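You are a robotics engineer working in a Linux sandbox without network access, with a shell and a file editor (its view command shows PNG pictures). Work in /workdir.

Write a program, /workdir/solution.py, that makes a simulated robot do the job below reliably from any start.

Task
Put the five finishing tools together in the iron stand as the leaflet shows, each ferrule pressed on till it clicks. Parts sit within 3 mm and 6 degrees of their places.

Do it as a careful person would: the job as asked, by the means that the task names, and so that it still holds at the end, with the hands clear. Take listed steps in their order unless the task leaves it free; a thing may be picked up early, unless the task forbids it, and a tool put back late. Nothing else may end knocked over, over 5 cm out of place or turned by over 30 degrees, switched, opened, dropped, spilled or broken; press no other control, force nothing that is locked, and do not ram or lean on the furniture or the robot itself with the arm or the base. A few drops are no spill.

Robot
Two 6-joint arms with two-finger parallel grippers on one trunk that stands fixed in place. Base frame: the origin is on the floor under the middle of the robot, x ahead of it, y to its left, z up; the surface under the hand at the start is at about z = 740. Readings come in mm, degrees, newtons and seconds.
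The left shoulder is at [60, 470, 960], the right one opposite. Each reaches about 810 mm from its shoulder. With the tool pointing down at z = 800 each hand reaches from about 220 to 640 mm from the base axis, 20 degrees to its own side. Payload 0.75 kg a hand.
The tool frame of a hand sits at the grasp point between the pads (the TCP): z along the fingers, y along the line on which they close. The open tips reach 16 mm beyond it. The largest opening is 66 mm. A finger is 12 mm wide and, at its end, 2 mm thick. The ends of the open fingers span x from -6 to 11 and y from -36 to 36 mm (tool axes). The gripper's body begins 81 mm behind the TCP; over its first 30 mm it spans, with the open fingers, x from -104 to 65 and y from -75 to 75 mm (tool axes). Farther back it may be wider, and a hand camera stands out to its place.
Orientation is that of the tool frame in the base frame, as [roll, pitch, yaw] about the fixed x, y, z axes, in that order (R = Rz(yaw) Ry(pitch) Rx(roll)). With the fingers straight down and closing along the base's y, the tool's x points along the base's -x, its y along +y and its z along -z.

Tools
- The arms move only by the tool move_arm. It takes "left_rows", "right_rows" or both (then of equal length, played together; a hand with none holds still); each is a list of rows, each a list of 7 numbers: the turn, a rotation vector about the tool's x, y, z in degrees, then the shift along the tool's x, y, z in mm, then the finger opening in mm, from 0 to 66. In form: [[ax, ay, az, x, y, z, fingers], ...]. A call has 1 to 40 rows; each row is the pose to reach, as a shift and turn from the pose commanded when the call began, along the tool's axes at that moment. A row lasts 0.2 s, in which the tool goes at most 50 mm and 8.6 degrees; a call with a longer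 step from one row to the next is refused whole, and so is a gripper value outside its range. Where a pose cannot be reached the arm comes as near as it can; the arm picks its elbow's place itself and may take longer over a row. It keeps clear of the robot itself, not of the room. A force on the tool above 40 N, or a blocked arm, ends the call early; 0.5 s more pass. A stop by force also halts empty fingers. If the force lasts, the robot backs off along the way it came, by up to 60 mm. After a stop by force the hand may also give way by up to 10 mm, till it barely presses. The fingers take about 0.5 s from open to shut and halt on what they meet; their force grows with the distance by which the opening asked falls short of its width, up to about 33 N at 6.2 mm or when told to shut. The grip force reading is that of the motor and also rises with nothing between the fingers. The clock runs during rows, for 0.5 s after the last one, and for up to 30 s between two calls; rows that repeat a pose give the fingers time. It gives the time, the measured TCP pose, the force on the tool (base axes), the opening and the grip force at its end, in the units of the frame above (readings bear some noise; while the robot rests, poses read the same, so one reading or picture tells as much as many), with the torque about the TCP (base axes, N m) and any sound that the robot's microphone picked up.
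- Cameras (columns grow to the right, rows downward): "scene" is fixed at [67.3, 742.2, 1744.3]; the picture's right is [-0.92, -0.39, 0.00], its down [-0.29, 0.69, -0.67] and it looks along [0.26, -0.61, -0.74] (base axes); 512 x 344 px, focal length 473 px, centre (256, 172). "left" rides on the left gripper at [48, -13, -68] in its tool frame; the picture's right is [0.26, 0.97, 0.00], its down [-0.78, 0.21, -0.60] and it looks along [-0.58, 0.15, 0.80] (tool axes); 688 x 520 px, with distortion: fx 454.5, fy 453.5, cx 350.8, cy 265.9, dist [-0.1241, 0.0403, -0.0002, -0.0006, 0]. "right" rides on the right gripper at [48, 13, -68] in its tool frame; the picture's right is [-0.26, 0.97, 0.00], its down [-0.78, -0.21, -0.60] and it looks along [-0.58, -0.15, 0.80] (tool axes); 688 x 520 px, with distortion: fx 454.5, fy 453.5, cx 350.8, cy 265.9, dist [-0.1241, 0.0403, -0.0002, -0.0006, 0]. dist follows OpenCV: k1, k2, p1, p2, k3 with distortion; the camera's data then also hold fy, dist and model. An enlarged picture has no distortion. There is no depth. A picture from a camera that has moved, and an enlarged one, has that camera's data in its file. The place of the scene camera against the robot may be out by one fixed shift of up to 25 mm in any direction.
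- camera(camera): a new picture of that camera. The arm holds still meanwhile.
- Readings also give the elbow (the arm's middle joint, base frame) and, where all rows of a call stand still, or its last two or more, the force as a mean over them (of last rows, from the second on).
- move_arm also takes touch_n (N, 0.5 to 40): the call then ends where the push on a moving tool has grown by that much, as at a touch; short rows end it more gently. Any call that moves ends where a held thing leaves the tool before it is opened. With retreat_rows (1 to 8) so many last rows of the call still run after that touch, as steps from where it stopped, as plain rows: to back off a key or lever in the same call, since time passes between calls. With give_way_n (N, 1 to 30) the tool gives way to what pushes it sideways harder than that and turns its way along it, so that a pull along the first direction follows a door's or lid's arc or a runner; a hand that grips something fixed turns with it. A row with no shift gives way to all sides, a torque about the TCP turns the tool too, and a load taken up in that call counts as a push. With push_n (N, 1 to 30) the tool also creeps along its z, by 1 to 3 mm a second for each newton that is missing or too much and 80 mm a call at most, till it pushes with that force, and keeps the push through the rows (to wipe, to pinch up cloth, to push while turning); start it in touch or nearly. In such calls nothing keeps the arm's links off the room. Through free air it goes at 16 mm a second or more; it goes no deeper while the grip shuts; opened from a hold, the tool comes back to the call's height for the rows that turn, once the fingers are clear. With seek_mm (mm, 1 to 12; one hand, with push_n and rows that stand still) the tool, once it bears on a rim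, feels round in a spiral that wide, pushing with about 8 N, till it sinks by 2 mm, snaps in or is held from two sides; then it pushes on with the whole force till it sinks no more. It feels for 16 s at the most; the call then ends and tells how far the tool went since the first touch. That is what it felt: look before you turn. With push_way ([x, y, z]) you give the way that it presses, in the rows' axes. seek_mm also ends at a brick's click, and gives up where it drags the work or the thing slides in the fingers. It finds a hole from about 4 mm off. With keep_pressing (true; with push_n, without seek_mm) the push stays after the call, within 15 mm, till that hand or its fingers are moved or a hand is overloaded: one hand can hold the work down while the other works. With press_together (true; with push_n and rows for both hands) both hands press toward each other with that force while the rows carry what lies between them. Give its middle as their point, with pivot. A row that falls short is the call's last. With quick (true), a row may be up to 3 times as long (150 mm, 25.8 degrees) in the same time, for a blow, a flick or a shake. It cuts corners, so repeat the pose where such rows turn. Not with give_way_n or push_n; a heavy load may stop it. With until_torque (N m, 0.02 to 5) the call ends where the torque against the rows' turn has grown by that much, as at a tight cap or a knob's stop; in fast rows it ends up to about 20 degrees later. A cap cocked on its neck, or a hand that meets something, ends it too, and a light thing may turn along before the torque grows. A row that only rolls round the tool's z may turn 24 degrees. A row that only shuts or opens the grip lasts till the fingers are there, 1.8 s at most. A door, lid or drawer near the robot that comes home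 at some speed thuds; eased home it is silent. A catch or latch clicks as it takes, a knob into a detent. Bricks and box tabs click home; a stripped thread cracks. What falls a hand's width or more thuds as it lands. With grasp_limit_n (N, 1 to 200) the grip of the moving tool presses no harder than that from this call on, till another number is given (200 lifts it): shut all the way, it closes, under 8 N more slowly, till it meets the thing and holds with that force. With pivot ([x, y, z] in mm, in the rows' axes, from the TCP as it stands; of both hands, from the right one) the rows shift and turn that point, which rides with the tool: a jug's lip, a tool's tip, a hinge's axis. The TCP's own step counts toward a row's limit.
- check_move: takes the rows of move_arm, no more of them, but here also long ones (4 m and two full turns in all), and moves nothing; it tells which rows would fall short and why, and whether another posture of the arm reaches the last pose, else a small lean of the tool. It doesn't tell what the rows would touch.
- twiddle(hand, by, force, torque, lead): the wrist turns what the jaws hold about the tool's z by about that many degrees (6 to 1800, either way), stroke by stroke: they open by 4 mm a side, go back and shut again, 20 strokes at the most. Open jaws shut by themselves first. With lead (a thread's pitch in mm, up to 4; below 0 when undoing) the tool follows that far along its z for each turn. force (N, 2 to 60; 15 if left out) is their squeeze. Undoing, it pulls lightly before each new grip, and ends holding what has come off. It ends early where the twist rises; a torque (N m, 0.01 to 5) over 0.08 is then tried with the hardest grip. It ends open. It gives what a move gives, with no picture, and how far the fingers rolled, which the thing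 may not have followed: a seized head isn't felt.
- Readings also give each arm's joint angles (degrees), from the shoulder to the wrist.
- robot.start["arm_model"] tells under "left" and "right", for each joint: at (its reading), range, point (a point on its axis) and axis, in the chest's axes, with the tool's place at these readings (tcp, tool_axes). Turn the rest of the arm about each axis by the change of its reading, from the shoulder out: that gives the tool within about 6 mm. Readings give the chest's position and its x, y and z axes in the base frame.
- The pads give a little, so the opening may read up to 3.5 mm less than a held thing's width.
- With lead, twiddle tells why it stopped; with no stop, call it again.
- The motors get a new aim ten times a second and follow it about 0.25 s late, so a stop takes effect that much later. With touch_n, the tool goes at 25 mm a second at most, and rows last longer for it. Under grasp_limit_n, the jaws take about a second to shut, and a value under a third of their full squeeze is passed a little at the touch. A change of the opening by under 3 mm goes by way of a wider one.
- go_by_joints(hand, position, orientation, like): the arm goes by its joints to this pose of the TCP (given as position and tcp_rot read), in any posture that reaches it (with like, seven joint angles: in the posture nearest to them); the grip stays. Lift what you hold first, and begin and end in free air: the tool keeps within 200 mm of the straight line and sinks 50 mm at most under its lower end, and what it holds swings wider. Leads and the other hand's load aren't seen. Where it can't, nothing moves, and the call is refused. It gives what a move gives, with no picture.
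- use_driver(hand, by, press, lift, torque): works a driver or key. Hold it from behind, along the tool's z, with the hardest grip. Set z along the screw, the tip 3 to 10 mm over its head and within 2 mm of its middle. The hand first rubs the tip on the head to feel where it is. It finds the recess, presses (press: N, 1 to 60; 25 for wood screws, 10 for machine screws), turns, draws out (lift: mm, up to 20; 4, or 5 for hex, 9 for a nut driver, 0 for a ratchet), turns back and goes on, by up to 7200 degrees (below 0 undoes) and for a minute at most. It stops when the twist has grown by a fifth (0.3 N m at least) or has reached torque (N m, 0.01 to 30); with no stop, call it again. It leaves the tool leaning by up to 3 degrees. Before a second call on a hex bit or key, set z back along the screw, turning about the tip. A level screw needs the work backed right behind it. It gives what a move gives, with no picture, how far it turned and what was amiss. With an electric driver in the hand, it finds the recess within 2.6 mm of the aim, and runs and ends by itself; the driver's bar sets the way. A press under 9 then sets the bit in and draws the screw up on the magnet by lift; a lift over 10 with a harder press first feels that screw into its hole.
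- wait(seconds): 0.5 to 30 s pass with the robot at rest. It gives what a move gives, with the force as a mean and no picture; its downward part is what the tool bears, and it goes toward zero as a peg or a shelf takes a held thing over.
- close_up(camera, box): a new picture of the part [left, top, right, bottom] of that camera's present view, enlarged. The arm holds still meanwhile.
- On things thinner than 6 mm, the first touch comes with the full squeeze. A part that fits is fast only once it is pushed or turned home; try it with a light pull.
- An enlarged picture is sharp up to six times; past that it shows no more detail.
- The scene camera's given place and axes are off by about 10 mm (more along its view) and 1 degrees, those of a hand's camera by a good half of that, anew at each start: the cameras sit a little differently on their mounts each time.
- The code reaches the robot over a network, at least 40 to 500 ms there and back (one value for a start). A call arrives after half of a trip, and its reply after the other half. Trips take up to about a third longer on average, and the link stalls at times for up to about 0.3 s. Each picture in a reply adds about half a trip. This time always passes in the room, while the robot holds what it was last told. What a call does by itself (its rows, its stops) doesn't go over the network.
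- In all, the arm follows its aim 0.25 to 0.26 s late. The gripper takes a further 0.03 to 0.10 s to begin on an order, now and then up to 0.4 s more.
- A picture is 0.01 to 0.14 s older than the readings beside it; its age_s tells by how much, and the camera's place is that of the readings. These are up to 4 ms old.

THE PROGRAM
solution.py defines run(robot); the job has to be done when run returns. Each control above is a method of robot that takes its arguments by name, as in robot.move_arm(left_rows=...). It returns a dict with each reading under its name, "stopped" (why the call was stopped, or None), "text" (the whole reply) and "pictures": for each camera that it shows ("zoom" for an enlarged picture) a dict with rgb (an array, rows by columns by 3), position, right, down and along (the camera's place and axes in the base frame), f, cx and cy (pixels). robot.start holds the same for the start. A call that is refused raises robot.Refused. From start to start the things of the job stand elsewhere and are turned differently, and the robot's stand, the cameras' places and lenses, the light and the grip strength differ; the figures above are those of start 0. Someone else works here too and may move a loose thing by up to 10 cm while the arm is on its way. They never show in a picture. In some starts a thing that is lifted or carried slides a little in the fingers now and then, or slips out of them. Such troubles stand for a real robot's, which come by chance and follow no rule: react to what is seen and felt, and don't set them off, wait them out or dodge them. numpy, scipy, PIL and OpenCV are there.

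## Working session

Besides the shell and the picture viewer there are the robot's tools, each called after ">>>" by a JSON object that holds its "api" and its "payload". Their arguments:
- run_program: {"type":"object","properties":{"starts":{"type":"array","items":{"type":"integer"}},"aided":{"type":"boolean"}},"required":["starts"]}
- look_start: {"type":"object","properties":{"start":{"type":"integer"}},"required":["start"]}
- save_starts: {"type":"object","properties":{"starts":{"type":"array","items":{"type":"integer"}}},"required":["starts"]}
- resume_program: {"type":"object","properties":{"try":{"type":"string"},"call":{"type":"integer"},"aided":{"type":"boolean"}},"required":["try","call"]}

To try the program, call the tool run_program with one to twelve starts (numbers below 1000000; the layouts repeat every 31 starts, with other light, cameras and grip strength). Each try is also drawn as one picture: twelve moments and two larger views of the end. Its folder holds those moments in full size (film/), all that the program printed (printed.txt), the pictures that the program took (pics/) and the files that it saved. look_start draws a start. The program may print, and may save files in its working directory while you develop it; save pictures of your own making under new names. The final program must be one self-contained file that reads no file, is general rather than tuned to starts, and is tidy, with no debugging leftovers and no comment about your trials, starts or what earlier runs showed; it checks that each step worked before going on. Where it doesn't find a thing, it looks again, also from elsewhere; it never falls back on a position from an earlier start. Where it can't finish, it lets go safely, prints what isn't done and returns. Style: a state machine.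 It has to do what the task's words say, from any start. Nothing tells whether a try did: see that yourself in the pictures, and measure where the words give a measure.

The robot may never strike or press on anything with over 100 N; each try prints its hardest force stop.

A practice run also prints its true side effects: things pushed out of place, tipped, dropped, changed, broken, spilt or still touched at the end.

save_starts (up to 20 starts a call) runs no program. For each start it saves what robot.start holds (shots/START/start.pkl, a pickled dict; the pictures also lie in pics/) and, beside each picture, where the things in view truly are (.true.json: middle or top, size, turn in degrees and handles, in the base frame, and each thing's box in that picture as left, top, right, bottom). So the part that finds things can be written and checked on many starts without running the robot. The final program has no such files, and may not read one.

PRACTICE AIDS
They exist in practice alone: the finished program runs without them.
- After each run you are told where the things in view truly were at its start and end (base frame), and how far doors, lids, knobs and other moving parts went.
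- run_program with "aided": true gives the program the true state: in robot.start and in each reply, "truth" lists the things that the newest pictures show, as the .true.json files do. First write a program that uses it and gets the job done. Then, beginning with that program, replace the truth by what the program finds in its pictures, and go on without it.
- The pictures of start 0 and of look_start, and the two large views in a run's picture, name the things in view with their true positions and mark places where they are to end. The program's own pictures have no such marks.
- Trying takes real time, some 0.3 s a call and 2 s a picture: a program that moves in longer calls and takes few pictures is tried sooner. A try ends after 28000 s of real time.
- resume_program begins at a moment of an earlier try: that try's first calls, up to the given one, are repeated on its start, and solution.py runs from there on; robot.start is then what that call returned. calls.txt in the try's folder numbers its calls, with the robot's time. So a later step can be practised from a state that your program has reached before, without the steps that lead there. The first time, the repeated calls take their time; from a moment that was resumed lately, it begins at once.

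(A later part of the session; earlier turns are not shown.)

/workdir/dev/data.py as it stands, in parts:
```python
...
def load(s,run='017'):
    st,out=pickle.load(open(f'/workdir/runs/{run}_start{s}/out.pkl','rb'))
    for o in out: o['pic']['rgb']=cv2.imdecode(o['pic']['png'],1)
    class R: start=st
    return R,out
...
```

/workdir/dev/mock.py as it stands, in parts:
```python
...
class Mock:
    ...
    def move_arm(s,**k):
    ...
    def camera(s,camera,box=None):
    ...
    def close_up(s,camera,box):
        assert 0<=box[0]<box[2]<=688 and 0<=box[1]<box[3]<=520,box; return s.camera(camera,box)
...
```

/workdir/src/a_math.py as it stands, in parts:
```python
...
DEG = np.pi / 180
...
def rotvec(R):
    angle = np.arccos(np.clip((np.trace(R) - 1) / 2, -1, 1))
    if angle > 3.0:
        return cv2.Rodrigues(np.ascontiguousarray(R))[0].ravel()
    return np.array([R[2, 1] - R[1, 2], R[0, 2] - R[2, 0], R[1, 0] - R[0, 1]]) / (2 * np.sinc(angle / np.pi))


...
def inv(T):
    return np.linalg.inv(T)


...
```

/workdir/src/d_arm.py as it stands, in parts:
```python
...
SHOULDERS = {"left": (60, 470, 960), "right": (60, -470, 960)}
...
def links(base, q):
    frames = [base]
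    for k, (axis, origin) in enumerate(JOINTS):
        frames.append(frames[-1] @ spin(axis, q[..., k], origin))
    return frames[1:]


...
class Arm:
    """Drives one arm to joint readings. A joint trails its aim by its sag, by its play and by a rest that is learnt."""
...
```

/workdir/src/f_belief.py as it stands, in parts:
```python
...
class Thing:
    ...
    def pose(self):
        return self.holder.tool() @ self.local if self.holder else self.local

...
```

```bash
cd /workdir; cat src/h_find.py; grep -n "def camera" -A25 dev/mock.py
```

```text
# ---------------------------------------------------------------------------------------------------------------------
# Finding things that are not known yet
# ---------------------------------------------------------------------------------------------------------------------

COLOURS = [colour for colour, _ in TOOLS]
MAP_CORNER, MAP_SIZE = np.array([60.0, -480.0]), (780, 1100)      # 1 mm cells, rows along x
LEVELS = np.array([9, 14, 19, 24, 29, 35, 55, 77, 87, 91, 101, 119, 132, 200])
PLATFORM = 175                                                      # the robot's own platform reaches to this x
WORK_AREA = np.array([[175, -400], [800, 540]])


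def in_work_area(points):
    return ((points[..., :2] > WORK_AREA[0]) & (points[..., :2] < WORK_AREA[1])).all(-1)


def explained(shot, grow):
    """The mask of the fingers and of all known things."""
    return np.any([shot.silhouette(thing, grow) for thing in shot.poses if shot.may_show(thing)], axis=0)


def rings(shot, height, radii, mask, least):
    """The centres of level rings of some radii at a height, the clearest first."""
    corners = shot.on_level(shot.picture.size * np.array([[0, 0], [0, 1], [1, 0], [1, 1]]), height)[:, :2]
    low, high = np.maximum(corners.min(0), WORK_AREA[0]), np.minimum(corners.max(0), WORK_AREA[1])
    if (high - low).min() < 30:
        return []
    x, y = np.meshgrid(*map(np.arange, low, high))
    points = np.dstack([x, y, x * 0 + TABLE + height])
    pixels = shot.pixels(points)
    valid = shot.in_view(points) & (sample(mask.view(np.uint8), pixels) > 0)
    field = edge_field(sample(shot.picture.halved(0).tone, pixels)) * valid[..., None]
    offsets = np.stack(np.meshgrid(*[np.arange(-15.0, 16)] * 2), -1).reshape(-1, 2)
    band = sum(np.exp(-(norm(offsets) - radius) ** 2 / 1.2) for radius in radii)
    kernel = (doubled(unit(offsets)) * (band / band.sum())[:, None]).reshape(31, 31, 2)
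    score = sum(cv2.filter2D(field[..., k].astype(np.float32), -1, kernel[..., k]) for k in (0, 1))
    peaks = (score > least) & (score == cv2.dilate(score, np.ones((13, 13))))
    return points[peaks][np.argsort(-score[peaks])[:8]]


def blobs(shot, mask, least, most):
    """The patches of a mask whose area lies between two values (square mm), each as its pixels."""
    count, labels, stats, _ = cv2.connectedComponentsWithStats(cv2.morphologyEx(
        mask.view(np.uint8), cv2.MORPH_CLOSE, np.ones((5, 5))))
    for k in np.flatnonzero(stats[1:, cv2.CC_STAT_AREA] > least) + 1:
        pixels = np.argwhere(labels == k)[:, ::-1]
        middle = shot.on_level(pixels.mean(0), 10)
        if least < len(pixels) / shot.scale(middle) ** 2 < most and in_work_area(middle):
            yield pixels


def best_fit(fits):
    return max(filter(None, fits), key=lambda fit: fit.agreement, default=None)


def try_poses(shot, kind, poses, give, count=2):
    """The best fit of a kind from a few of many rough poses; give is how far off they may be, in mm."""
    scored = [(shot.roughly(kind.shape, T), k) for k, T in enumerate(poses)] if len(poses) > count else None
    chosen = [poses[k] for _, k in sorted(scored, reverse=True)[:count]] if scored else poses
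    things = [Thing(kind, T) for T in chosen]
    return best_fit(shot.fit(thing, relative_doubt(shot.hand, thing) + thing.freedom * give ** 2 + spread(0.1, 0.1),
                             pinned=True) for thing in things)


def find_stand(shot):
    holes = rings(shot, STAND_HEIGHT - 1, [12.4], ~explained(shot, 2), 0.4)
    pairs = [(a, b) for a, b in itertools.combinations(holes, 2) if abs(norm(b - a) - 50) < 5]
    poses = [pose(rz(heading(b - a)), (*a[:2], TABLE)) @ pose(None, (-x, 0, 0))
             for a, b in pairs[:3] for x in SOCKETS[:-1]]
    fit = try_poses(shot, STAND, poses, 3, 3)
    if fit and fit.agreement > 0.6 and fit.shown > 0.55 and fit.shares["dark"] > 0.6:
        beyond = apply(fit.pose, [(x, y, STAND_HEIGHT) for x in (-150, 150) for y in (-15, 0, 15)])
        ends = [end[shot.in_view(end) & ~shot.hidden(end, [shot.fingers])] for end in (beyond[:3], beyond[3:])]
        rims = apply(fit.pose, [(x, 0, STAND_HEIGHT) for x in (-120, 120)])
        if any(len(end) > 1 and shot.shares(shot.pixels(end))["dark"] == 0 and shot.in_view(rim)
               and shot.shares(shot.pixels(rim[None]))["dark"] for end, rim in zip(ends, rims)):
            yield fit


def lacquers(fit):
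    return {colour: fit.shares[colour] * (0.5 if colour == "white" else 1) for colour in COLOURS}


def find_standing_handles(shot):
    wood = cv2.dilate((shot.painted("wood") & ~explained(shot, 2)).view(np.uint8), np.ones((7, 7))).view(bool)
    for top in rings(shot, HANDLE_LENGTH, [7.5, 3.4], wood, 0.3) if wood.any() else ():
        fit = try_poses(shot, HANDLE, [pose(None, (*top[:2], TABLE))], 1.5)
        if fit and fit.agreement > 0.58 and fit.whole > 0.5 and max(lacquers(fit).values()) > 0.13:
            yield fit


def steel(fit):
    return sum(fit.shares[name] for name in ("white", "table", "dark", "other")) > 0.85 and fit.shares["white"] > 0.12


def on_bare_table(shot, fit, share):
    """Whether the table shows round so much of a fit."""
    around = apply(fit.pose, fit.kind.shape.middle) + level(circle(fit.kind.shape.radius + 4), 0)
    around = around[shot.in_view(around) & ~shot.hidden(around, shot.poses)]
    return shot.shares(shot.pixels(around))["table"] > share


def find_standing_ferrules(shot):
    for top in rings(shot, 13.5, [9.85, 7.7], ~explained(shot, 2), 0.27):
        fit = try_poses(shot, FERRULE, [pose(None, (*top[:2], TABLE))], 1.5)
        if fit and fit.agreement > 0.55 and fit.whole > 0.7 and steel(fit) and on_bare_table(shot, fit, 0.4):
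            yield fit


def placed(shot, pixels, rests, shape, step):
    """Each of some rests, turned every so many degrees and set where a patch of the picture shows."""
    turned = [spin(2, turn) @ rest for rest in rests for turn in np.arange(0, 360, step) * DEG]
    spots = [shot.on_level((pixels.min(0) + pixels.max(0) + 2 * pixels.mean(0)) / 4, apply(T, shape.middle)[2] - TABLE)
             for T in turned]
    return [shifted(T, (*spot[:2], 0)) for T, spot in zip(turned, spots)]


def find_heads(shot, kinds, leaning):
    for pixels in (patch for names in (["yellow", "wood"], ["yellow"])
                   for patch in blobs(shot, shot.painted(*names) & ~explained(shot, 2), 200, 1700)):
        around = cv2.convexHull(pixels)[:, 0] * 1.3 - 0.3 * pixels.mean(0)
        if shot.shares(around)["table"] < 0.2 or shot.shares(pixels)["yellow"] < 0.15:
            continue
        fits = [try_poses(shot, kind, placed(shot, pixels, kind.rests, kind.shape, 15), 3, 1 + (kind.fold == 0))
                for kind in kinds]
        if leaning and max((fit.agreement for fit in fits if fit), default=0) < 0.6:
            for kind in leaning:
                rolls = np.arange(0, 360 / kind.fold, 30) * DEG if kind.fold else [0]
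                tilts = np.arange(30, 131, 20) * DEG
                rests = [resting(kind.shape, ry(tilt) @ rz(roll)) for tilt in tilts for roll in rolls]
                fits.append(try_poses(shot, kind, placed(shot, pixels, rests, kind.shape, 20), 6, 4))
        fit = best_fit(fits)
        if fit and fit.agreement > 0.55 and fit.whole > 0.7 and fit.shares["yellow"] + fit.shares["wood"] > 0.5:
            if shot.misfit(fit.kind.shape, fit.pose) < 0.14:
                yield fit


def find_lying_handles(shot, colours):
    for colour in colours:
        for pixels in blobs(shot, shot.painted(colour, "wood") & ~explained(shot, 2), 700, 3500):
            fit = try_poses(shot, HANDLE, placed(shot, pixels, HANDLE.rests[1:], HANDLE.shape, 8), 3)
            if fit and fit.agreement > 0.6 and fit.whole > 0.6 and fit.shares[colour] > 0.4:
                yield fit


def find_lying_ferrules(shot):
    for pixels in blobs(shot, shot.painted("white", "dark", "other") & ~explained(shot, 2), 50, 700):
        fit = try_poses(shot, FERRULE, placed(shot, pixels, FERRULE.rests[1:], FERRULE.shape, 20)[:9], 3, 3)
        if fit and fit.agreement > 0.55 and fit.whole > 0.7 and steel(fit) and on_bare_table(shot, fit, 0.5):
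            yield fit


class Chart:
    """What else stands on the table, carved from pictures: low clutter, and the leaflets and the wall at the back."""

    def __init__(self, shots=()):
        self.clutter = np.full(MAP_SIZE, 101, np.uint8)
        paper = np.broadcast_to(np.arange(MAP_SIZE[0])[:, None] + MAP_CORNER[0] > 570, MAP_SIZE)
        if shots:
            self.clutter, paper = self.carve(shots)
        self.clutter[:int(PLATFORM - MAP_CORNER[0])] = 101
        self.wall = sum(sign * cv2.distanceTransform(side.astype(np.uint8), cv2.DIST_L2, 5)
                        for sign, side in ((1, ~paper), (-1, paper)))

    @staticmethod
    def carve(shots):
        views = []
        for shot in shots:
            shot.hand.q, q = shot.q, shot.hand.q
            shot.settle()
            table = cv2.morphologyEx(shot.painted("table").view(np.uint8), cv2.MORPH_OPEN, np.ones((3, 3)))
            marks = np.where(table, 1, np.where(shot.painted("white"), 6, 2)) * ~explained(shot, 4)
            views.append((shot, marks.astype(np.uint8)))
            shot.hand.q = q

        def marks_at(points):
            result = np.zeros(len(points), np.uint8)
            for shot, marks in views:
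                some = np.flatnonzero(shot.in_view(points))
                result[some] |= sample(marks, shot.pixels(points[some]), cv2.INTER_NEAREST)
            return result

        cells = np.stack(np.mgrid[0.5:MAP_SIZE[0]:2, 0.5:MAP_SIZE[1]:2], -1) + MAP_CORNER
        ground = marks_at(level(cells.reshape(-1, 2), TABLE + 2)).reshape(cells.shape[:2])
        solid = cv2.morphologyEx((ground % 4 == 2).view(np.uint8), cv2.MORPH_OPEN, np.ones((3, 3))).view(bool)
        heights = np.zeros(solid.shape, np.uint8)
        for top in LEVELS[LEVELS < 30]:
            heights[solid] = top
            solid[solid] = marks_at(level(cells[solid], TABLE + top)) % 2 == 0
        white = cv2.morphologyEx((ground == 6).view(np.uint8), cv2.MORPH_CLOSE, np.ones((3, 3)))
        white = cv2.morphologyEx(white, cv2.MORPH_OPEN, np.ones((5, 41))).view(bool)
        behind_table = np.cumsum(ground % 2, 0) > 20
        paper = np.logical_or.accumulate(white & behind_table & (cells[..., 0] > 520), 0)
        return [layer.repeat(2, 0).repeat(2, 1) for layer in (heights, paper)]


# ---------------------------------------------------------------------------------------------------------------------
# The world: all that the pictures have told
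# ---------------------------------------------------------------------------------------------------------------------

class World:
    def __init__(self, robot):
        self.belief = Belief()
        self.hands = [Hand(robot, side, self.belief) for side in SHOULDERS]
        self.things = []
        self.label_evidence = 0.0
        self.chart = Chart()

    def all(self, kind, colour=None):
        return [thing for thing in self.things if thing.kind is kind and colour in (None, thing.colour)]

    @property
    def stand(self):
        return next(iter(self.all(STAND)), None)

    @property
    def stand_known(self):
        return self.stand is not None and self.label_evidence > 1.5

    def forget(self, thing):
        self.things.remove(thing)
        self.belief.remove(thing)
        self.label_evidence *= thing.kind is not STAND

    def put(self, thing, T, give, holder=None, fitted=False):
        """Notes that a thing has been taken up, set down or fitted, at a pose that may be off by so much freedom."""
        thing.holder, thing.fitted = holder, fitted
        thing.local = inv(holder.tool()) @ T if holder else T
        thing.misses = 0
        self.belief.reset(thing, thing.freedom * give ** 2)

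    def anchor(self):
        """From now on the stand counts as the fixed point, and all else is in doubt against it."""
        self.belief.update(lambda: (np.zeros(6), self.stand.rows(self.belief)), np.linalg.inv(spread(0.02, 0.01)))

    def digest(self, hand, data):
        """Brings the belief up to date with a picture."""
        shot = Shot(hand, data, self.things)
        hand.note_view()
        shot.settle()
        if hand.finger_views < 3 and not hand.load:
            hand.finger_views += bool(self.track(shot, shot.fingers))
        order = sorted(self.things, key=lambda thing: (thing.misses, thing.hits < 2, -thing.kind.shape.radius))
        shot.fits = {thing: self.track(shot, thing) for thing in order if shot.may_show(thing)}
        for thing in order:
            if thing.misses >= min(thing.hits, 2) and thing.loose:
                self.forget(thing)
        shot.settle()
        if shot.fits.get(self.stand):
            self.read_label(shot)
        return shot

    def track(self, shot, thing):
        """Finds a known thing in a picture where it was, or else near it if it fits clearly better there."""
        doubt = 2 * relative_doubt(shot.hand, thing) + spread(0.15, 0.15)
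        fit = shot.fit(thing, doubt + slack_of(thing) * 0.3 ** 2, 2)
        if not fit or not fit.telling:
            return None
        for give in () if thing is shot.fingers else (3.5, 7) if thing.holder else (3.5,):
            wider = None if fit.good else shot.fit(thing, doubt + slack_of(thing) * give ** 2, 2)
            if wider and wider.good and wider.agreement > fit.agreement + 0.1:
                fit = wider
        if fit.good or thing.holder and fit.agreement > 0.4:
            self.absorb(shot, thing, fit)
            return fit
        thing.misses += fit.whole > 0.6 and fit.count > 50 and fit.agreement < 0.42
        return None

    def absorb(self, shot, thing, fit):
        """Updates the belief by a fit. What is too surprising is put down to the thing having given."""
        gives = [0, 0.2, 0.5, 1.2, 3, 7] if thing in self.things else [0]
        surprises = [fit.surprise(shot.hand, thing, slack_of(thing) * give ** 2) for give in gives]
        k = next(k for k, surprise in enumerate(surprises) if surprise < max(18, surprises[-1] + 10))
        if gives[k]:
            self.belief.loosen(thing, thing.freedom * gives[k] ** 2)
        self.belief.update(fit.observer(shot.hand, thing), fit.information / max(surprises[k] / 12, 1))
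        thing.hits, thing.misses = thing.hits + 1, 0
        if thing.kind is HANDLE:
            thing.likeness = {colour: thing.likeness.get(colour, 0) + share for colour, share in lacquers(fit).items()}
            thing.colour = max(thing.likeness, key=thing.likeness.get)
        shot.settle()

    def read_label(self, shot):
        """Turns the stand's frame so that the label is where it belongs."""
        stand = self.stand
        for sign, T in ((1, stand.pose), (-1, stand.pose @ spin(2, np.pi))):
            points = apply(T, LABEL)
            facing = -unit(shot.eye - points.mean(0)) @ T[:3, 1]
            points = points[shot.in_view(points) & ~shot.hidden(points, shot.screens(stand, T))]
            if facing * shot.scale(T[:3, 3]) > 0.35 and len(points) > 15:
                light = sample(shot.picture.tone, shot.pixels(points)).mean(-1)
                beside = apply(T, LABEL + [44, 0, 0])
                beside = beside[shot.in_view(beside) & ~shot.hidden(beside, shot.screens(stand, T))]
                if len(beside) > 10:
                    contrast = np.median(light) - np.median(sample(shot.picture.tone, shot.pixels(beside)).mean(-1))
                    self.label_evidence += sign * np.clip(contrast / 25 - 1, -1, 1)
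        if self.label_evidence < 0:
            stand.local, self.label_evidence = stand.local @ spin(2, np.pi), -self.label_evidence

    def identify(self, shot, head):
        """Weighs which motif a head bears and takes the likeliest. What looks like none of them is no head."""
        T, fits = head.pose, {}
        for kind in HEADS.values():
            rolls = [T @ spin(2, roll) for roll in np.arange(0, 360 / (kind.fold or 360), 12) * DEG]
            options = sorted(rolls, key=lambda option: -shot.roughly(kind.shape, option))[:2]
            if head.loose:
                rests = [spin(2, heading(T[:3, 2])) @ rest for rest in kind.rests if abs(rest[2, 2] - T[2, 2]) < 0.3]
                options = options[:2 - len(rests)] + [
                    shifted(rest, (apply(T, 30 * UP) - apply(rest, 30 * UP)) * [1, 1, 0]) for rest in rests]
            doubt = relative_doubt(shot.hand, head) + spread(1.2, 4)
            fits[kind] = best_fit(shot.fit(Thing(kind, option), doubt, instead=head) for option in options)
        if not all(fit and fit.shown > 0.45 for fit in fits.values()):
            return
        if max(fit.agreement for fit in fits.values()) < 0.45:
            if not head.close_looks and head.loose:
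                self.forget(head)
            return
        for kind, fit in fits.items():
            likeness = fit.agreement - 2 * shot.misfit(kind.shape, fit.pose, instead=head)
            head.likeness[kind] = head.likeness.get(kind, 0) + likeness * min(shot.scale(head.middle), 6)
        best = max(head.likeness, key=head.likeness.get)
        head.close_looks += 1
        if best is not head.kind:
            head.kind, head.local = best, head.local @ inv(T) @ fits[best].expected
            self.belief.loosen(head, spread(1.2, 4))
            self.absorb(shot, head, fits[best])

    def discover(self, shot, thorough=False):
        """Adds what a picture shows beyond the known things."""
        colours = [colour for colour in COLOURS if not self.all(HANDLE, colour)]
        heads = [kind for kind in HEADS.values() if not self.all(kind)]
        finders = [find_stand(shot) if not self.stand else (), find_standing_handles(shot),
                   find_lying_handles(shot, colours) if thorough else (),
                   find_heads(shot, HEADS.values(), heads if thorough else []), find_standing_ferrules(shot),
                   find_lying_ferrules(shot) if thorough and len(self.all(FERRULE)) < 5 else ()]
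        for fit in itertools.chain(*finders):
            thing = Thing(fit.kind, fit.expected)
            if all(norm(other.middle - thing.middle) > 9 for other in self.things):
                self.things.append(thing)
                self.belief.add(thing, thing.freedom * 5 ** 2 + spread((60, 60, 0), (0, 0, 10)))
                self.absorb(shot, thing, fit)
83:    def camera(s,camera,box=None):
84-        D=dict(s.start['pictures'][camera]); C=s.tool(camera)@s.mount[camera]; D.update(position=C[:3,3],right=C[:3,0],down=C[:3,1],along=C[:3,2])
85-        if box:
86-            z=688/(box[2]-box[0]); m=Picture(D).rays(np.array([box[0]+box[2],box[1]+box[3]])/2); D.pop('dist'); D.pop('fy'); D['f']*=z; D['cx'],D['cy']=np.array([344,260])-m[:2]/m[2]*D['f']
87-        P=Picture(D); im=np.zeros((520,688,3),np.uint8); im[:]=(145,156,124); faces=[]; I=inv(C)
88-        def face(X,col,order=0):
89-            Y=apply(I,X)
90-            if (Y[:,2]>.45*norm(Y)).all(): faces.append((norm(Y.mean(0))+order,P.project(Y),col))
91-        for y in range(-200,230,25):
92-            for z in range(0,250,25): face(np.array([[s.wall+.25*(z+b),y+a,TABLE+z+b] for a,b in((0,0),(26,0),(26,26),(0,26))]),(215,200,178),500)
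93-        def skin(T,rings,col,cap=None,order=0):
94-            R=apply(T,np.array(rings).reshape(-1,3)).reshape(len(rings),-1,3); A=np.roll(R,-1,1)
95-            for i in range(len(R)-1):
96-                N=unit(np.cross(A[i+1]-R[i],R[i+1]-A[i]))
97-                for j in np.flatnonzero(((C[:3,3]-R[i])*N).sum(1)>0): face(np.array([R[i,j],A[i,j],A[i+1,j],R[i+1,j]]),tuple(np.array(col)*(.72+.22*N[j,2]+.08*N[j,0])),order)
98-        def tube(T,prof,col,order=0): skin(T,[level(circle(r,24),z) for r,z in prof],col,order=order)
99-        for t in s.things:
100-            T=t.pose
101-            if t.kind is STAND:
102-                O=np.concatenate([np.linspace(a,b,8,endpoint=False) for a,b in zip(rectangle(250,48),np.roll(rectangle(250,48),-1,0))]); skin(T,[level(O,2.8),level(O,33.5),level(O*[.9,0],33.5)],(85,75,68),order=300)
103-                for x in SOCKETS: face(apply(T,level(circle(12.4)+[x,0],32.8)),(20,18,15),150)
104-                if apply(inv(T),C[:3,3])[1]<-24: face(apply(T,[[-119,-24,10],[-79,-24,10],[-79,-24,28],[-119,-24,28]]),(170,160,140),150)
105-            elif t.kind is HANDLE:
106-                lo=max(0,774-T[2,3]) if s.things[0].kind.shape.distance(apply(inv(s.things[0].pose),T[:3,3]))<0 else 0
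107-                tube(T,[(0,lo)]+[(11.8,z) for z in np.linspace(lo,52,7)]+[(11.3,60),(10.25,67),(9.9,71),(9.9,76.6),(7.5,76.6)],RGB[t.colour],5); tube(T,[(7.5,76.6),(7.5,90),(3.37,90)],(235,178,118),1.5); tube(T,[(3.37,90),(0,90)],(70,40,20),1.5)
108-            elif t.kind is FERRULE: tube(T,[(7.73,0),(9.84,0),(9.84,7),(9.84,13.5)],(150,145,125)); tube(T,[(9.84,13.5),(7.73,13.5)],(235,228,200)); tube(T,[(7.73,13.5),(7.73,7),(7.73,0)],(90,88,75),2)
```

```bash
cd /workdir; cat > solution.py <<'EOF'
def run(robot):
    f=open('log.txt','w')
    def show(tag,r):
        print(tag,{k:v for k,v in r.items() if k!='pictures'},file=f)
        for n,p in r.get('pictures',{}).items(): print('  ',n,{k:v for k,v in p.items() if k!='rgb'},file=f)
    show('move',robot.move_arm(left_rows=[[0,0,0,0,0,20,66]]))
    show('cam',robot.camera(camera='left'))
    show('zoom',robot.close_up(camera='left',box=[200,200,400,350]))
    show('wait',robot.wait(seconds=0.5))
EOF
cat src/c_view.py | head -80
```

```text
# ---------------------------------------------------------------------------------------------------------------------
# Pictures
# ---------------------------------------------------------------------------------------------------------------------

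PAINTS = ["other", "table", "red", "green", "blue", "yellow", "white", "wood", "dark"]      # brass counts as yellow
TABLE_TINT = np.array([-0.07, -0.23, 5.05])


def sample(image, pixels, blend=cv2.INTER_LINEAR):
    """The image's values at an array of (column, row) positions."""
    flat = np.ascontiguousarray(pixels, np.float32).reshape(-1, 2)
    count = len(flat)
    grid = np.r_[flat, np.zeros((256 - count % 256, 2), np.float32)].reshape(-1, 256, 2)
    values = cv2.remap(image, grid, None, blend, borderMode=cv2.BORDER_REPLICATE)
    return values.reshape(-1, *image.shape[2:])[:count].reshape(*pixels.shape[:-1], *image.shape[2:])


def edge_field(tone):
    """Each pixel's edge as a vector at twice the angle of its normal, nearly 1 long for a clear edge."""
    gx, gy = (cv2.Sobel(tone, -1, *order, scale=1 / 8) for order in ((1, 0), (0, 1)))
    ones = np.ones((1, 3))
    field = np.dstack([cv2.transform(gx * gx - gy * gy, ones), cv2.transform(2 * gx * gy, ones)])
    return field / (cv2.transform(gx * gx + gy * gy, ones) + 16)[..., None]


def doubled(normals):
    return np.c_[normals[:, 0] ** 2 - normals[:, 1] ** 2, 2 * normals[:, 0] * normals[:, 1]].astype(np.float32)


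def tints(rgb):
    """Each pixel as the logarithms of red over green, of blue over green and of green."""
    logs = np.log(cv2.GaussianBlur(rgb.astype(np.float32), (0, 0), 0.9) + 4)
    return cv2.transform(logs, np.array([[1.0, -1, 0], [0, -1, 1], [0, 1, 0]]))


def table_tint(tint, guess, reach):
    """The table's tint in a picture: the commonest one near a guess."""
    some = tint[::5, ::5].reshape(-1, 3)
    some = some[some[:, 2] > 4]
    for radius in np.geomspace(reach, 0.025, 4):
        near = some[norm((some[:, :2] - guess[:2]) * [1, 0.7]) < radius]
        if len(near) < 400:
            break
        guess = np.median(near, axis=0)
    return guess


def paints(tint):
    """Each pixel's index in PAINTS, from its tint less the table's."""
    a, b, light = np.moveaxis(tint, -1, 0)
    grey = (a > 0.05) & (a < 0.22) & (b > -0.17)
    warm = (a > 0.17) & (a < 0.5)
    rules = {"table": (abs(a) <= 0.05) & (b > -0.14) & (b < 0.055) & (light > -1.1),
             "red": (a > 0.55) & (b < -0.2), "green": (a < -0.2) & (b < -0.25), "blue": (a < -0.12) & (b > 0.25),
             "yellow": warm & (b < -0.48) & (light > -1.25), "white": grey & (light > -0.5),
             "wood": warm & (b < -0.02) & (light > -0.45), "dark": light < -0.5}
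    return np.select(list(rules.values()), [PAINTS.index(name) for name in rules]).astype(np.uint8)


class Picture:
    """An image with its lens. The camera's frame has x to the right, y down and z along the view."""

    def __init__(self, data):
        self.rgb = np.ascontiguousarray(data["rgb"])
        self.size = np.array(self.rgb.shape[1::-1])
        self.focal = np.array([data["f"], data.get("fy", data["f"])])
        self.centre = np.array([data["cx"], data["cy"]]) - 0.5
        self.dist = np.array(data.get("dist", np.zeros(5)), float)
        u, _, v = np.linalg.svd(np.c_[data["right"], data["down"], data["along"]])
        self.given = pose(u @ v, data["position"])
        self.data = data

    @cached_property
    def tone(self):
        return np.sqrt(cv2.GaussianBlur(self.rgb.astype(np.float32), (0, 0), 0.7) + 6) * 16

    @cached_property
    def half(self):
        lens = {key: self.data[key] / 2 for key in ("f", "fy", "cx", "cy") if key in self.data}
        return Picture({**self.data, **lens, "rgb": cv2.resize(self.rgb, None, None, 0.5, 0.5, cv2.INTER_AREA)})
```

>>> {"api": "run_program", "payload": {"starts": [0]}}

```text
start 0: the program ran to its end; ended at 2 s after 4 calls; force stops 0; side effects: none; picture: runs/022_start0/film.png
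truly, at the start (base frame, mm): iron tool stand middle [510.0, 30.0, 757.0], turned -90.0 degrees; red handle middle [580.0, 164.0, 785.0], turned -111.0 degrees; star head middle [327.0, -52.0, 749.0], turned -35.0 degrees; yellow handle middle [334.0, -1.0, 785.0], turned -89.0 degrees; ring head middle [419.0, 197.0, 748.0], turned 107.0 degrees; green handle middle [312.0, 218.0, 785.0], turned -180.0 degrees; bar head middle [287.0, -138.0, 746.0], turned 52.0 degrees; blue handle middle [572.0, 49.0, 785.0], turned 55.0 degrees; cross head middle [377.0, 131.0, 748.0], turned -113.0 degrees; white handle middle [420.0, 28.0, 785.0], turned 95.0 degrees; triangle head middle [342.0, -215.0, 750.0], turned 169.0 degrees; ferrule middle [398.0, 68.0, 747.0], turned 90.0 degrees; ferrule middle [570.0, 117.0, 747.0], turned -118.0 degrees; ferrule middle [547.0, 274.0, 747.0], turned 27.0 degrees; ferrule middle [369.0, 219.0, 747.0], turned -4.0 degrees; ferrule middle [415.0, -51.0, 747.0], turned -62.0 degrees
truly, at the end (base frame, mm): iron tool stand middle [510.0, 30.0, 757.0], turned -90.0 degrees; red handle middle [580.0, 164.0, 785.0], turned -111.0 degrees; star head middle [327.0, -52.0, 749.0], turned -35.0 degrees; yellow handle middle [334.0, -1.0, 785.0], turned -89.0 degrees; ring head middle [419.0, 197.0, 748.0], turned 107.0 degrees; green handle middle [312.0, 218.0, 785.0], turned -180.0 degrees; bar head middle [287.0, -138.0, 746.0], turned 52.0 degrees; blue handle middle [572.0, 49.0, 785.0], turned 55.0 degrees; cross head middle [377.0, 131.0, 748.0], turned -113.0 degrees; white handle middle [420.0, 28.0, 785.0], turned 95.0 degrees; triangle head middle [342.0, -215.0, 750.0], turned 169.0 degrees; ferrule middle [398.0, 68.0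, 747.0], turned 90.0 degrees; ferrule middle [570.0, 117.0, 747.0], turned -118.0 degrees; ferrule middle [547.0, 274.0, 747.0], turned 27.0 degrees; ferrule middle [369.0, 219.0, 747.0], turned -4.0 degrees; ferrule middle [415.0, -51.0, 747.0], turned -62.0 degrees
```

```bash
cd /workdir; cat runs/022_start0/log.txt; sed -n 80,142p src/c_view.py; sed -n 1,75p src/g_fit.py
```

```text
move {'stopped': None, 'text': "time: 0.8\nleft_position: [311.3, 169.2, 1056.1]\nleft_tcp_rot: [178.8, -0.9, 179.8]\nleft_ft_force: [7.1, -7.1, 4.3]\nleft_ft_torque: [-0.03, 0.08, -0.08]\nleft_grip_width: 66.0\nleft_grasp_force: 0.1\nleft_joint angles: [50.2, 7.3, 0.0, 81.6, 0.0, 92.6, 49.9]\nleft_elbow: [120.0, 393.7, 1251.2]\nright_position: [331.6, -118.1, 980.7]\nright_tcp_rot: [-178.9, -0.9, -179.8]\nright_ft_force: [-4.0, -4.3, -1.2]\nright_ft_torque: [0.1, -0.03, 0.0]\nright_grip_width: 66.1\nright_grasp_force: 0.0\nright_joint angles: [52.3, 18.8, 0.0, 79.7, 0.1, 83.0, 52.1]\nright_elbow: [151.9, -347.3, 1226.2]\nleft joints allow a turn about the tool's z of: [220.0, -120.0]\nchest position: [0.0, 0.0, 960.0]\nchest axes: [[1.0, 0.0, 0.0], [0.0, 1.0, 0.0], [0.0, 0.0, 1.0]]", 'time': 0.8, 'left_position': [311.3, 169.2, 1056.1], 'left_tcp_rot': [178.8, -0.9, 179.8], 'left_ft_force': [7.1, -7.1, 4.3], 'left_ft_torque': [-0.03, 0.08, -0.08], 'left_grip_width': 66.0, 'left_grasp_force': 0.1, 'left_joint angles': [50.2, 7.3, 0.0, 81.6, 0.0, 92.6, 49.9], 'left_elbow': [120.0, 393.7, 1251.2], 'right_position': [331.6, -118.1, 980.7], 'right_tcp_rot': [-178.9, -0.9, -179.8], 'right_ft_force': [-4.0, -4.3, -1.2], 'right_ft_torque': [0.1, -0.03, 0.0], 'right_grip_width': 66.1, 'right_grasp_force': 0.0, 'right_joint angles': [52.3, 18.8, 0.0, 79.7, 0.1, 83.0, 52.1], 'right_elbow': [151.9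, -347.3, 1226.2], "left joints allow a turn about the tool's z of": [220.0, -120.0], 'chest position': [0.0, 0.0, 960.0], 'chest axes': [[1.0, 0.0, 0.0], [0.0, 1.0, 0.0], [0.0, 0.0, 1.0]]}
cam {'stopped': None, 'text': 'taken', 'taken': ''}
   left {'position': array([ 263.5,  155.2, 1124.3]), 'right': array([-0.2536,  0.967 ,  0.0241]), 'down': array([0.786 , 0.1915, 0.5878]), 'along': array([ 0.5638,  0.1681, -0.8086]), 'f': 454.5, 'cx': 350.8, 'cy': 265.9, 'fy': 453.5, 'dist': array([-0.1241,  0.0403, -0.0002, -0.0006,  0.    ]), 'model': 'radial', 'age_s': 0.027}
zoom {'stopped': None, 'text': '3.38 times; it has an f, cx and cy of its own', '3.38 times; it has an f, cx and cy of its own': ''}
   zoom {'position': array([ 263.5,  155.2, 1124.1]), 'right': array([-0.2536,  0.967 ,  0.0243]), 'down': array([0.7861, 0.1914, 0.5877]), 'along': array([ 0.5637,  0.1682, -0.8086]), 'f': 1534.1, 'cx': 519.3, 'cy': 226.4, 'age_s': 0.05}
wait {'stopped': None, 'text': 'time: 2.0\nleft_position: [311.2, 169.2, 1055.2]\nleft_tcp_rot: [178.8, -1.0, 179.8]\nleft_ft_force: [5.8, -5.5, 3.2]\nleft_mean force: [6.23, -6.85, 4.07]\nleft_ft_torque: [0.06, 0.12, -0.04]\nleft_grip_width: 66.0\nleft_grasp_force: 0.1\nleft_joint angles: [50.2, 7.3, 0.0, 81.7, 0.0, 92.5, 49.9]\nleft_elbow: [120.0, 393.7, 1251.2]\nright_position: [331.7, -118.0, 980.7]\nright_tcp_rot: [-178.9, -0.9, -179.8]\nright_ft_force: [-3.2, -4.5, -1.4]\nright_mean force: [-3.31, -4.25, -1.4]\nright_ft_torque: [0.06, -0.04, 0.01]\nright_grip_width: 66.1\nright_grasp_force: 0.0\nright_joint angles: [52.3, 18.8, 0.0, 79.7, 0.1, 83.0, 52.1]\nright_elbow: [151.9, -347.3, 1226.2]\nchest position: [0.0, 0.0, 960.0]\nchest axes: [[1.0, 0.0, 0.0], [0.0, 1.0, 0.0], [0.0, 0.0, 1.0]]', 'time': 2.0, 'left_position': [311.2, 169.2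, 1055.2], 'left_tcp_rot': [178.8, -1.0, 179.8], 'left_ft_force': [5.8, -5.5, 3.2], 'left_mean force': [6.23, -6.85, 4.07], 'left_ft_torque': [0.06, 0.12, -0.04], 'left_grip_width': 66.0, 'left_grasp_force': 0.1, 'left_joint angles': [50.2, 7.3, 0.0, 81.7, 0.0, 92.5, 49.9], 'left_elbow': [120.0, 393.7, 1251.2], 'right_position': [331.7, -118.0, 980.7], 'right_tcp_rot': [-178.9, -0.9, -179.8], 'right_ft_force': [-3.2, -4.5, -1.4], 'right_mean force': [-3.31, -4.25, -1.4], 'right_ft_torque': [0.06, -0.04, 0.01], 'right_grip_width': 66.1, 'right_grasp_force': 0.0, 'right_joint angles': [52.3, 18.8, 0.0, 79.7, 0.1, 83.0, 52.1], 'right_elbow': [151.9, -347.3, 1226.2], 'chest position': [0.0, 0.0, 960.0], 'chest axes': [[1.0, 0.0, 0.0], [0.0, 1.0, 0.0], [0.0, 0.0, 1.0]]}
        return Picture({**self.data, **lens, "rgb": cv2.resize(self.rgb, None, None, 0.5, 0.5, cv2.INTER_AREA)})

    def halved(self, times):
        return self.half.halved(times - 1) if times else self

    def project(self, points):
        flat = points[..., :2] / np.maximum(points[..., 2:], 1.0)
        x, y = flat[..., 0], flat[..., 1]
        k1, k2, p1, p2, _ = self.dist
        r2 = x * x + y * y
        gain = 1 + k1 * r2 + k2 * r2 * r2
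        bent = np.stack([x * gain + 2 * p1 * x * y + p2 * (r2 + 2 * x * x),
                         y * gain + 2 * p2 * x * y + p1 * (r2 + 2 * y * y)], -1)
        return bent * self.focal + self.centre

    def rays(self, pixels):
        pixels = np.asarray(pixels, float)
        rays = np.concatenate([(pixels - self.centre) / self.focal, np.ones((*pixels.shape[:-1], 1))], -1)
        for _ in range(6):
            rays[..., :2] += (pixels - self.project(rays)) / self.focal
        return unit(rays)

    def inside(self, pixels, border=3):
        return ((pixels > border) & (pixels < self.size - 1 - border)).all(-1)

    def outline(self, shape, T, spacing, exact=True):
        """Points on the edges that show of a shape at pose T (camera frame): (shape frame), pixels, pixel normals."""
        eye = inv(T)[:3, 3]
        e = shape.edges
        facing1, facing2 = (((eye - e[:, :3]) * e[:, k:k + 3]).sum(1) > 0 for k in (6, 9))
        e = e[(facing1 != facing2) | (facing1 & (e[:, 12] > 0))]
        a, b = apply(T, e[:, :3]), apply(T, e[:, 3:6])
        ua, ub = self.project(a), self.project(b)
        length = norm(ub - ua) * (np.minimum(a[:, 2], b[:, 2]) > 15) * (self.inside(ua, -60) | self.inside(ub, -60))
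        ends = np.cumsum(length)
        total = length.sum()
        marks = np.arange(spacing / 2, total, max(spacing, total / 260))
        i = np.searchsorted(ends, marks)
        points = e[i, 3:6] + ((ends[i] - marks) / length[i])[:, None] * (e[i, :3] - e[i, 3:6])
        pixels = self.project(apply(T, points))
        normals = unit(ub[i] - ua[i])[:, ::-1] * [1, -1]
        outward = self.project(apply(T, points + 0.2 * (e[i, 6:9] + e[i, 9:12]))) - pixels
        normals *= np.where((outward * normals).sum(1) < 0, -1, 1)[:, None]
        keep = self.inside(pixels)
        if exact:
            keep &= ~shape.hides(eye, points, -0.25)
        return points[keep], pixels[keep], normals[keep]

    def edge_profile(self, pixels, normals, reach):
        """How strongly the colour changes at each whole step from -reach to reach along the normals."""
        steps = np.arange(-reach - 1, reach + 2)[None, :, None] * normals[:, None]
        along = normals[:, None, ::-1] * [1, -1]
        line = sum(sample(self.tone, pixels[:, None] + steps + k * along) for k in (-1.2, 0, 1.2)) / 3
        return norm(line[:, 2:] - line[:, :-2]) / 2

    def edge_candidates(self, pixels, normals, reach, count=4):
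        """The strongest edges near each pixel: their offsets along the normal, and their strengths."""
        s = self.edge_profile(pixels, normals, reach)
        left, mid, right = s[:, :-2], s[:, 1:-1], s[:, 2:]
        peaks = np.where((mid > left) & (mid >= right), mid, 0)
        offsets = np.arange(1 - reach, reach) + 0.5 * (right - left) / np.maximum(2 * mid - left - right, 1e-3)
        best = np.argsort(-peaks, 1)[:, :count]
        return np.take_along_axis(offsets, best, 1), np.take_along_axis(peaks, best, 1)
# ---------------------------------------------------------------------------------------------------------------------
# Laying shapes onto pictures
# ---------------------------------------------------------------------------------------------------------------------

class Shot:
    """A picture from a hand's camera, with the things that may show in it."""

    def __init__(self, hand, data, things):
        self.hand, self.q, self.things = hand, hand.q, things
        self.picture = Picture(data)
        self.fingers = Thing(Kind("fingers", finger_shape(round(hand.width, 1))), np.eye(4))
        self.fingers.holder = hand
        self.fields, self.fits = {}, {}
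        tint = tints(self.picture.rgb)
        first = hand.table_tint is None
        hand.table_tint = table_tint(tint, TABLE_TINT if first else hand.table_tint, 0.1 if first else 0.035)
        self.paints = paints(tint - hand.table_tint.astype(np.float32))

    def settle(self):
        """Takes the camera and the things from the belief as it now is."""
        self.camera = self.hand.camera()
        self.eye, self.to_camera = self.camera[:3, 3], inv(self.camera)
        self.poses = {thing: thing.pose for thing in [self.fingers, *self.things]}

    def shed(self):
        """Frees the memory that only fitting needs."""
        self.picture, self.fields = Picture(self.picture.data), {}
        return self

    def pixels(self, points):
        return self.picture.project(apply(self.to_camera, points))

    def in_view(self, points):
        local = apply(self.to_camera, points)
        return (local[..., 2] > 0.6 * norm(local)) & self.picture.inside(self.picture.project(local))

    def may_show(self, thing):
        middle, radius = apply(self.to_camera @ self.poses[thing], thing.kind.shape.middle), thing.kind.shape.radius
        border = -(radius + 15) * self.picture.focal[0] / max(middle[2] - radius, 1)
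        return middle[2] + radius > 0.6 * norm(middle) and self.picture.inside(self.picture.project(middle), border)

    def plainly_shows(self, thing):
        corners = apply(thing.pose, thing.kind.shape.corners)
        return self.in_view(corners).all() and self.hidden(corners, self.screens(thing, thing.pose)).mean() < 0.25

    def painted(self, *names):
        return np.isin(self.paints, [PAINTS.index(name) for name in names])

    def shares(self, pixels):
        """How much of each paint there is at some pixels."""
        counts = np.bincount(sample(self.paints, pixels, cv2.INTER_NEAREST), minlength=len(PAINTS))
        return dict(zip(PAINTS, counts / max(len(pixels), 1)))

    def on_level(self, pixels, height):
        """Where the rays through pixels meet a level at a height over the table."""
        rays = self.picture.rays(pixels) @ self.camera[:3, :3].T
        return self.eye + rays * (TABLE + height - self.eye[2]) / np.minimum(rays[..., 2:], -0.05)

    def scale(self, point):
        """Pixels to the mm."""
        return self.picture.focal[0] / max(apply(self.to_camera, point)[2], 40)

    def screens(self, thing, T):
        """The others that may hide some of a thing at a pose."""
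        def cone(shape, place):
            sight = apply(place, shape.middle) - self.eye
            return unit(sight), np.arcsin(min((shape.radius + 4) / norm(sight), 1)) * 1.1

        axis, angle = cone(thing.kind.shape, T)
        cones = {other: cone(other.kind.shape, place) for other, place in self.poses.items() if other is not thing}
        return [other for other, (way, width) in cones.items() if way @ axis > np.cos(min(angle + width, np.pi))]

    def hidden(self, points, screens):
        hidden = np.zeros(len(points), bool)
        for other in screens:
```

```bash
cd /workdir; cat dev/lib.py; ls runs | tr '\n' ' '; grep -n "given" tmp/sol_019.py src/*.py dev/mock.py; cat > /tmp/t.py <<'EOF'
import sys,pickle; sys.path.insert(0,'dev')
from lib import *
np.set_printoptions(precision=2,suppress=True,linewidth=200)
st,out=pickle.load(open('runs/017_start1/out.pkl','rb'))
print(out[0].keys(), out[0]['pic'].keys(), len(out))
EOF
OMP_NUM_THREADS=1 python /tmp/t.py
```

```text
import glob,pickle,sys
for _f in sorted(glob.glob('/workdir/src/*.py')):
    exec(compile(open(_f).read(),_f,'exec'))
np.set_printoptions(precision=2,suppress=True,linewidth=200,sign=' ',floatmode='fixed')
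DOWN=spin(1,np.pi)
def toolpose(side,p,tilt,az=0,roll=0):
    d=np.array(p)-SHOULDERS[side]
    return spin(2,heading(d)+az*DEG,p)@spin(1,np.pi-tilt*DEG)@spin(2,roll*DEG)
003_start0 004_start2 005_start0 006_start0 006_start18 006_start7 007_start0 008_start0 009_start0 009_start2 010_start0 011_start0 012_start0 013_start0 014_start0 015_start0 016_start0 017_start1 017_start11 017_start17 017_start18 017_start19 017_start23 017_start27 017_start30 017_start4 017_start6 017_start7 017_start9 018_start0 018_start9 019_start0 019_start9 020_start0 020_start4 020_start9 021_start32 021_start33 021_start35 021_start38 021_start42 021_start48 021_start49 021_start50 021_start54 021_start58 022_start0 tmp/sol_019.py:268:        self.given = pose(u @ v, data["position"])
tmp/sol_019.py:615:    """How a shape comes to rest on its side, given the height of its centre of mass."""
tmp/sol_019.py:749:        self.given_mount = inv(links(self.base, self.q)[-1]) @ Picture(robot.start["pictures"][side]).given
tmp/sol_019.py:750:        self.mount = self.given_mount
tmp/sol_019.py:862:        tool = self.picture.given @ inv(hand.given_mount)
tmp/sol_019.py:1361:        """Updates the belief by a fit. What is too surprising is put down to the thing having given."""
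tmp/sol_019.py:2010:        """Where a part belongs, given how its handle leans."""
src/c_view.py:70:        self.given = pose(u @ v, data["position"])
src/e_models.py:119:    """How a shape comes to rest on its side, given the height of its centre of mass."""
src/f_belief.py:79:        self.mount = inv(links(self.base, self.q)[-1]) @ self.lens.given
src/h_find.py:269:        """Updates the belief by a fit. What is too surprising is put down to the thing having given."""
src/j_skill.py:27:    """How far aside of its believed place a mouth is best sought, given the spots at which dips have missed it."""
src/k_job.py:57:        """Where a part belongs, given where the top of its bearer is."""
dev/mock.py:10:        s.arms={d:Arm(s,d) for d in SHOULDERS}; s.mount={d:inv(links(a.base,a.q)[-1])@Picture(s.start['pictures'][d]).given for d,a in s.arms.items()}; s.things=[]; s.heard=''
dict_keys(['side', 'pic', 'q', 'w', 'tag', 'other']) dict_keys(['position', 'right', 'down', 'along', 'f', 'cx', 'cy', 'fy', 'dist', 'model', 'age_s', 'png']) 20
```

```bash
cd /workdir; cat > /tmp/t.py <<'EOF'
import sys,pickle; sys.path.insert(0,'dev')
from lib import *
np.set_printoptions(precision=2,suppress=True,linewidth=200)
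def given(d):
    u,_,v=np.linalg.svd(np.c_[d['right'],d['down'],d['along']]); return pose(u@v,d['position'])
for s in (1,4,6,7,9,11,17,18):
  st,out=pickle.load(open(f'runs/017_start{s}/out.pkl','rb'))
  class R: start=st
  for side in SHOULDERS:
    a=Arm(R,side); T0=links(a.base,a.q)[-1]; G0=given(st['pictures'][side]) if 'pictures' in st and side in st['pictures'] else None
    O=[o for o in out if o['side']==side]
    Ts=[links(a.base,o['q'])[-1] for o in O]; Gs=[given(o['pic']) for o in O]
    if G0 is not None: Ts=[T0]+Ts; Gs=[G0]+Gs
    A=np.concatenate([np.c_[T[:3,:3],np.eye(3)] for T in Ts]); b=np.concatenate([G[:3,3]-T[:3,3] for T,G in zip(Ts,Gs)])
    x=np.linalg.lstsq(A,b,rcond=None)[0]; r=(b-A@x).reshape(-1,3)
    rv=np.array([rotvec(T[:3,:3].T@G[:3,:3]@ (Ts[0][:3,:3].T@Gs[0][:3,:3]).T)/DEG for T,G in zip(Ts,Gs)])
    print(s,side,len(Ts),x,'res',r.std(0),'r0',r[0],'rot',rv.mean(0),rv.std(0), 'm0',(inv(T0)@Gs[0])[:3,3])
EOF
OMP_NUM_THREADS=1 python /tmp/t.py
```

```text
1 left 12 [ 47.50 -12.59 -67.77   0.75   1.18   0.53] res [ 0.15  0.10  0.14] r0 [ 0.03 -0.01  0.07] rot [-0.05 -0.03  0.05] [ 0.03  0.04  0.03] m0 [ 46.73 -11.41 -68.36]
1 right 10 [ 47.57  12.66 -67.85   0.15   1.12   0.09] res [ 0.12  0.12  0.13] r0 [-0.02  0.14  0.13] rot [-0.06 -0.03 -0.02] [ 0.05  0.04  0.02] m0 [ 47.43  13.92 -68.09]
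4 left 12 [ 47.50 -12.63 -67.88   0.83  -1.37   0.48] res [ 0.08  0.12  0.13] r0 [ 0.04 -0.06 -0.26] rot [-0.01  0.01 -0.04] [ 0.02  0.03  0.03] m0 [ 46.63 -14.06 -68.12]
4 right 10 [ 47.58  12.66 -67.94   1.35  -0.55   0.11] res [ 0.09  0.08  0.17] r0 [-0.14  0.06 -0.28] rot [ 0.03 -0.00 -0.03] [ 0.02  0.03  0.02] m0 [ 46.37  12.16 -67.78]
6 left 12 [ 47.52 -12.59 -67.99   1.29   0.25   0.29] res [ 0.12  0.14  0.09] r0 [ 0.17  0.08 -0.04] rot [ 0.04 -0.04  0.03] [ 0.03  0.02  0.03] m0 [ 46.07 -12.25 -68.26]
6 right 10 [ 47.48  12.56 -67.64   0.82   0.78   0.23] res [ 0.10  0.06  0.11] r0 [ 0.01 -0.01 -0.09] rot [ 0.01  0.05 -0.04] [ 0.03  0.03  0.03] m0 [ 46.65  13.31 -67.80]
7 left 12 [ 47.45 -12.68 -67.60   1.22   0.59   0.67] res [ 0.12  0.15  0.18] r0 [ 0.09  0.21 -0.17] rot [ 0.04 -0.01 -0.01] [ 0.02  0.02  0.02] m0 [ 46.14 -11.87 -68.11]
7 right 10 [ 47.54  12.63 -67.66   0.60   0.93   0.27] res [ 0.13  0.16  0.15] r0 [-0.10  0.02 -0.26] rot [-0.03 -0.02  0.03] [ 0.03  0.02  0.03] m0 [ 47.04  13.57 -67.69]
9 left 12 [ 47.46 -12.67 -67.90  -1.71  -0.15   0.42] res [ 0.10  0.09  0.09] r0 [ 0.14 -0.14 -0.02] rot [-0.05 -0.01  0.04] [ 0.03  0.02  0.03] m0 [ 49.03 -12.96 -68.27]
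9 right 10 [ 47.57  12.54 -67.83  -1.06  -0.84   0.29] res [ 0.09  0.09  0.16] r0 [ 0.11 -0.02  0.03] rot [-0.04 -0.07  0.02] [ 0.06  0.03  0.04] m0 [ 48.53  11.68 -68.13]
11 left 12 [ 47.46 -12.51 -67.66  -0.43  -1.39   0.65] res [ 0.13  0.13  0.09] r0 [ 0.15  0.03  0.12] rot [ 0.05 -0.03 -0.02] [ 0.04  0.03  0.03] m0 [ 47.75 -13.88 -68.44]
11 right 10 [ 47.57  12.68 -68.00   0.41  -1.06  -0.03] res [ 0.08  0.11  0.13] r0 [ 0.09 -0.03 -0.29] rot [-0.02 -0.04 -0.01] [ 0.03  0.06  0.03] m0 [ 47.08  11.60 -67.66]
17 left 12 [ 47.61 -12.63 -67.94   0.76  -1.08   0.28] res [ 0.11  0.14  0.13] r0 [-0.04  0.31  0.13] rot [-0.01  0.01 -0.05] [ 0.03  0.06  0.04] m0 [ 46.90 -13.40 -68.37]
17 right 10 [ 47.48  12.59 -67.75   0.97  -0.39   0.30] res [ 0.08  0.14  0.17] r0 [-0.06 -0.00  0.18] rot [-0.07  0.04 -0.04] [ 0.09  0.07  0.04] m0 [ 46.57  12.18 -68.23]
18 left 12 [ 47.64 -12.77 -67.95   1.51  -0.23   0.34] res [ 0.15  0.13  0.08] r0 [ 0.03  0.12  0.14] rot [ 0.03 -0.03 -0.04] [ 0.03  0.02  0.02] m0 [ 46.10 -12.87 -68.46]
18 right 10 [ 47.59  12.52 -67.85   1.04   0.44   0.24] res [ 0.16  0.08  0.11] r0 [-0.06  0.08  0.10] rot [-0.02  0.06  0.05] [ 0.02  0.03  0.03] m0 [ 46.61  13.03 -68.22]
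```

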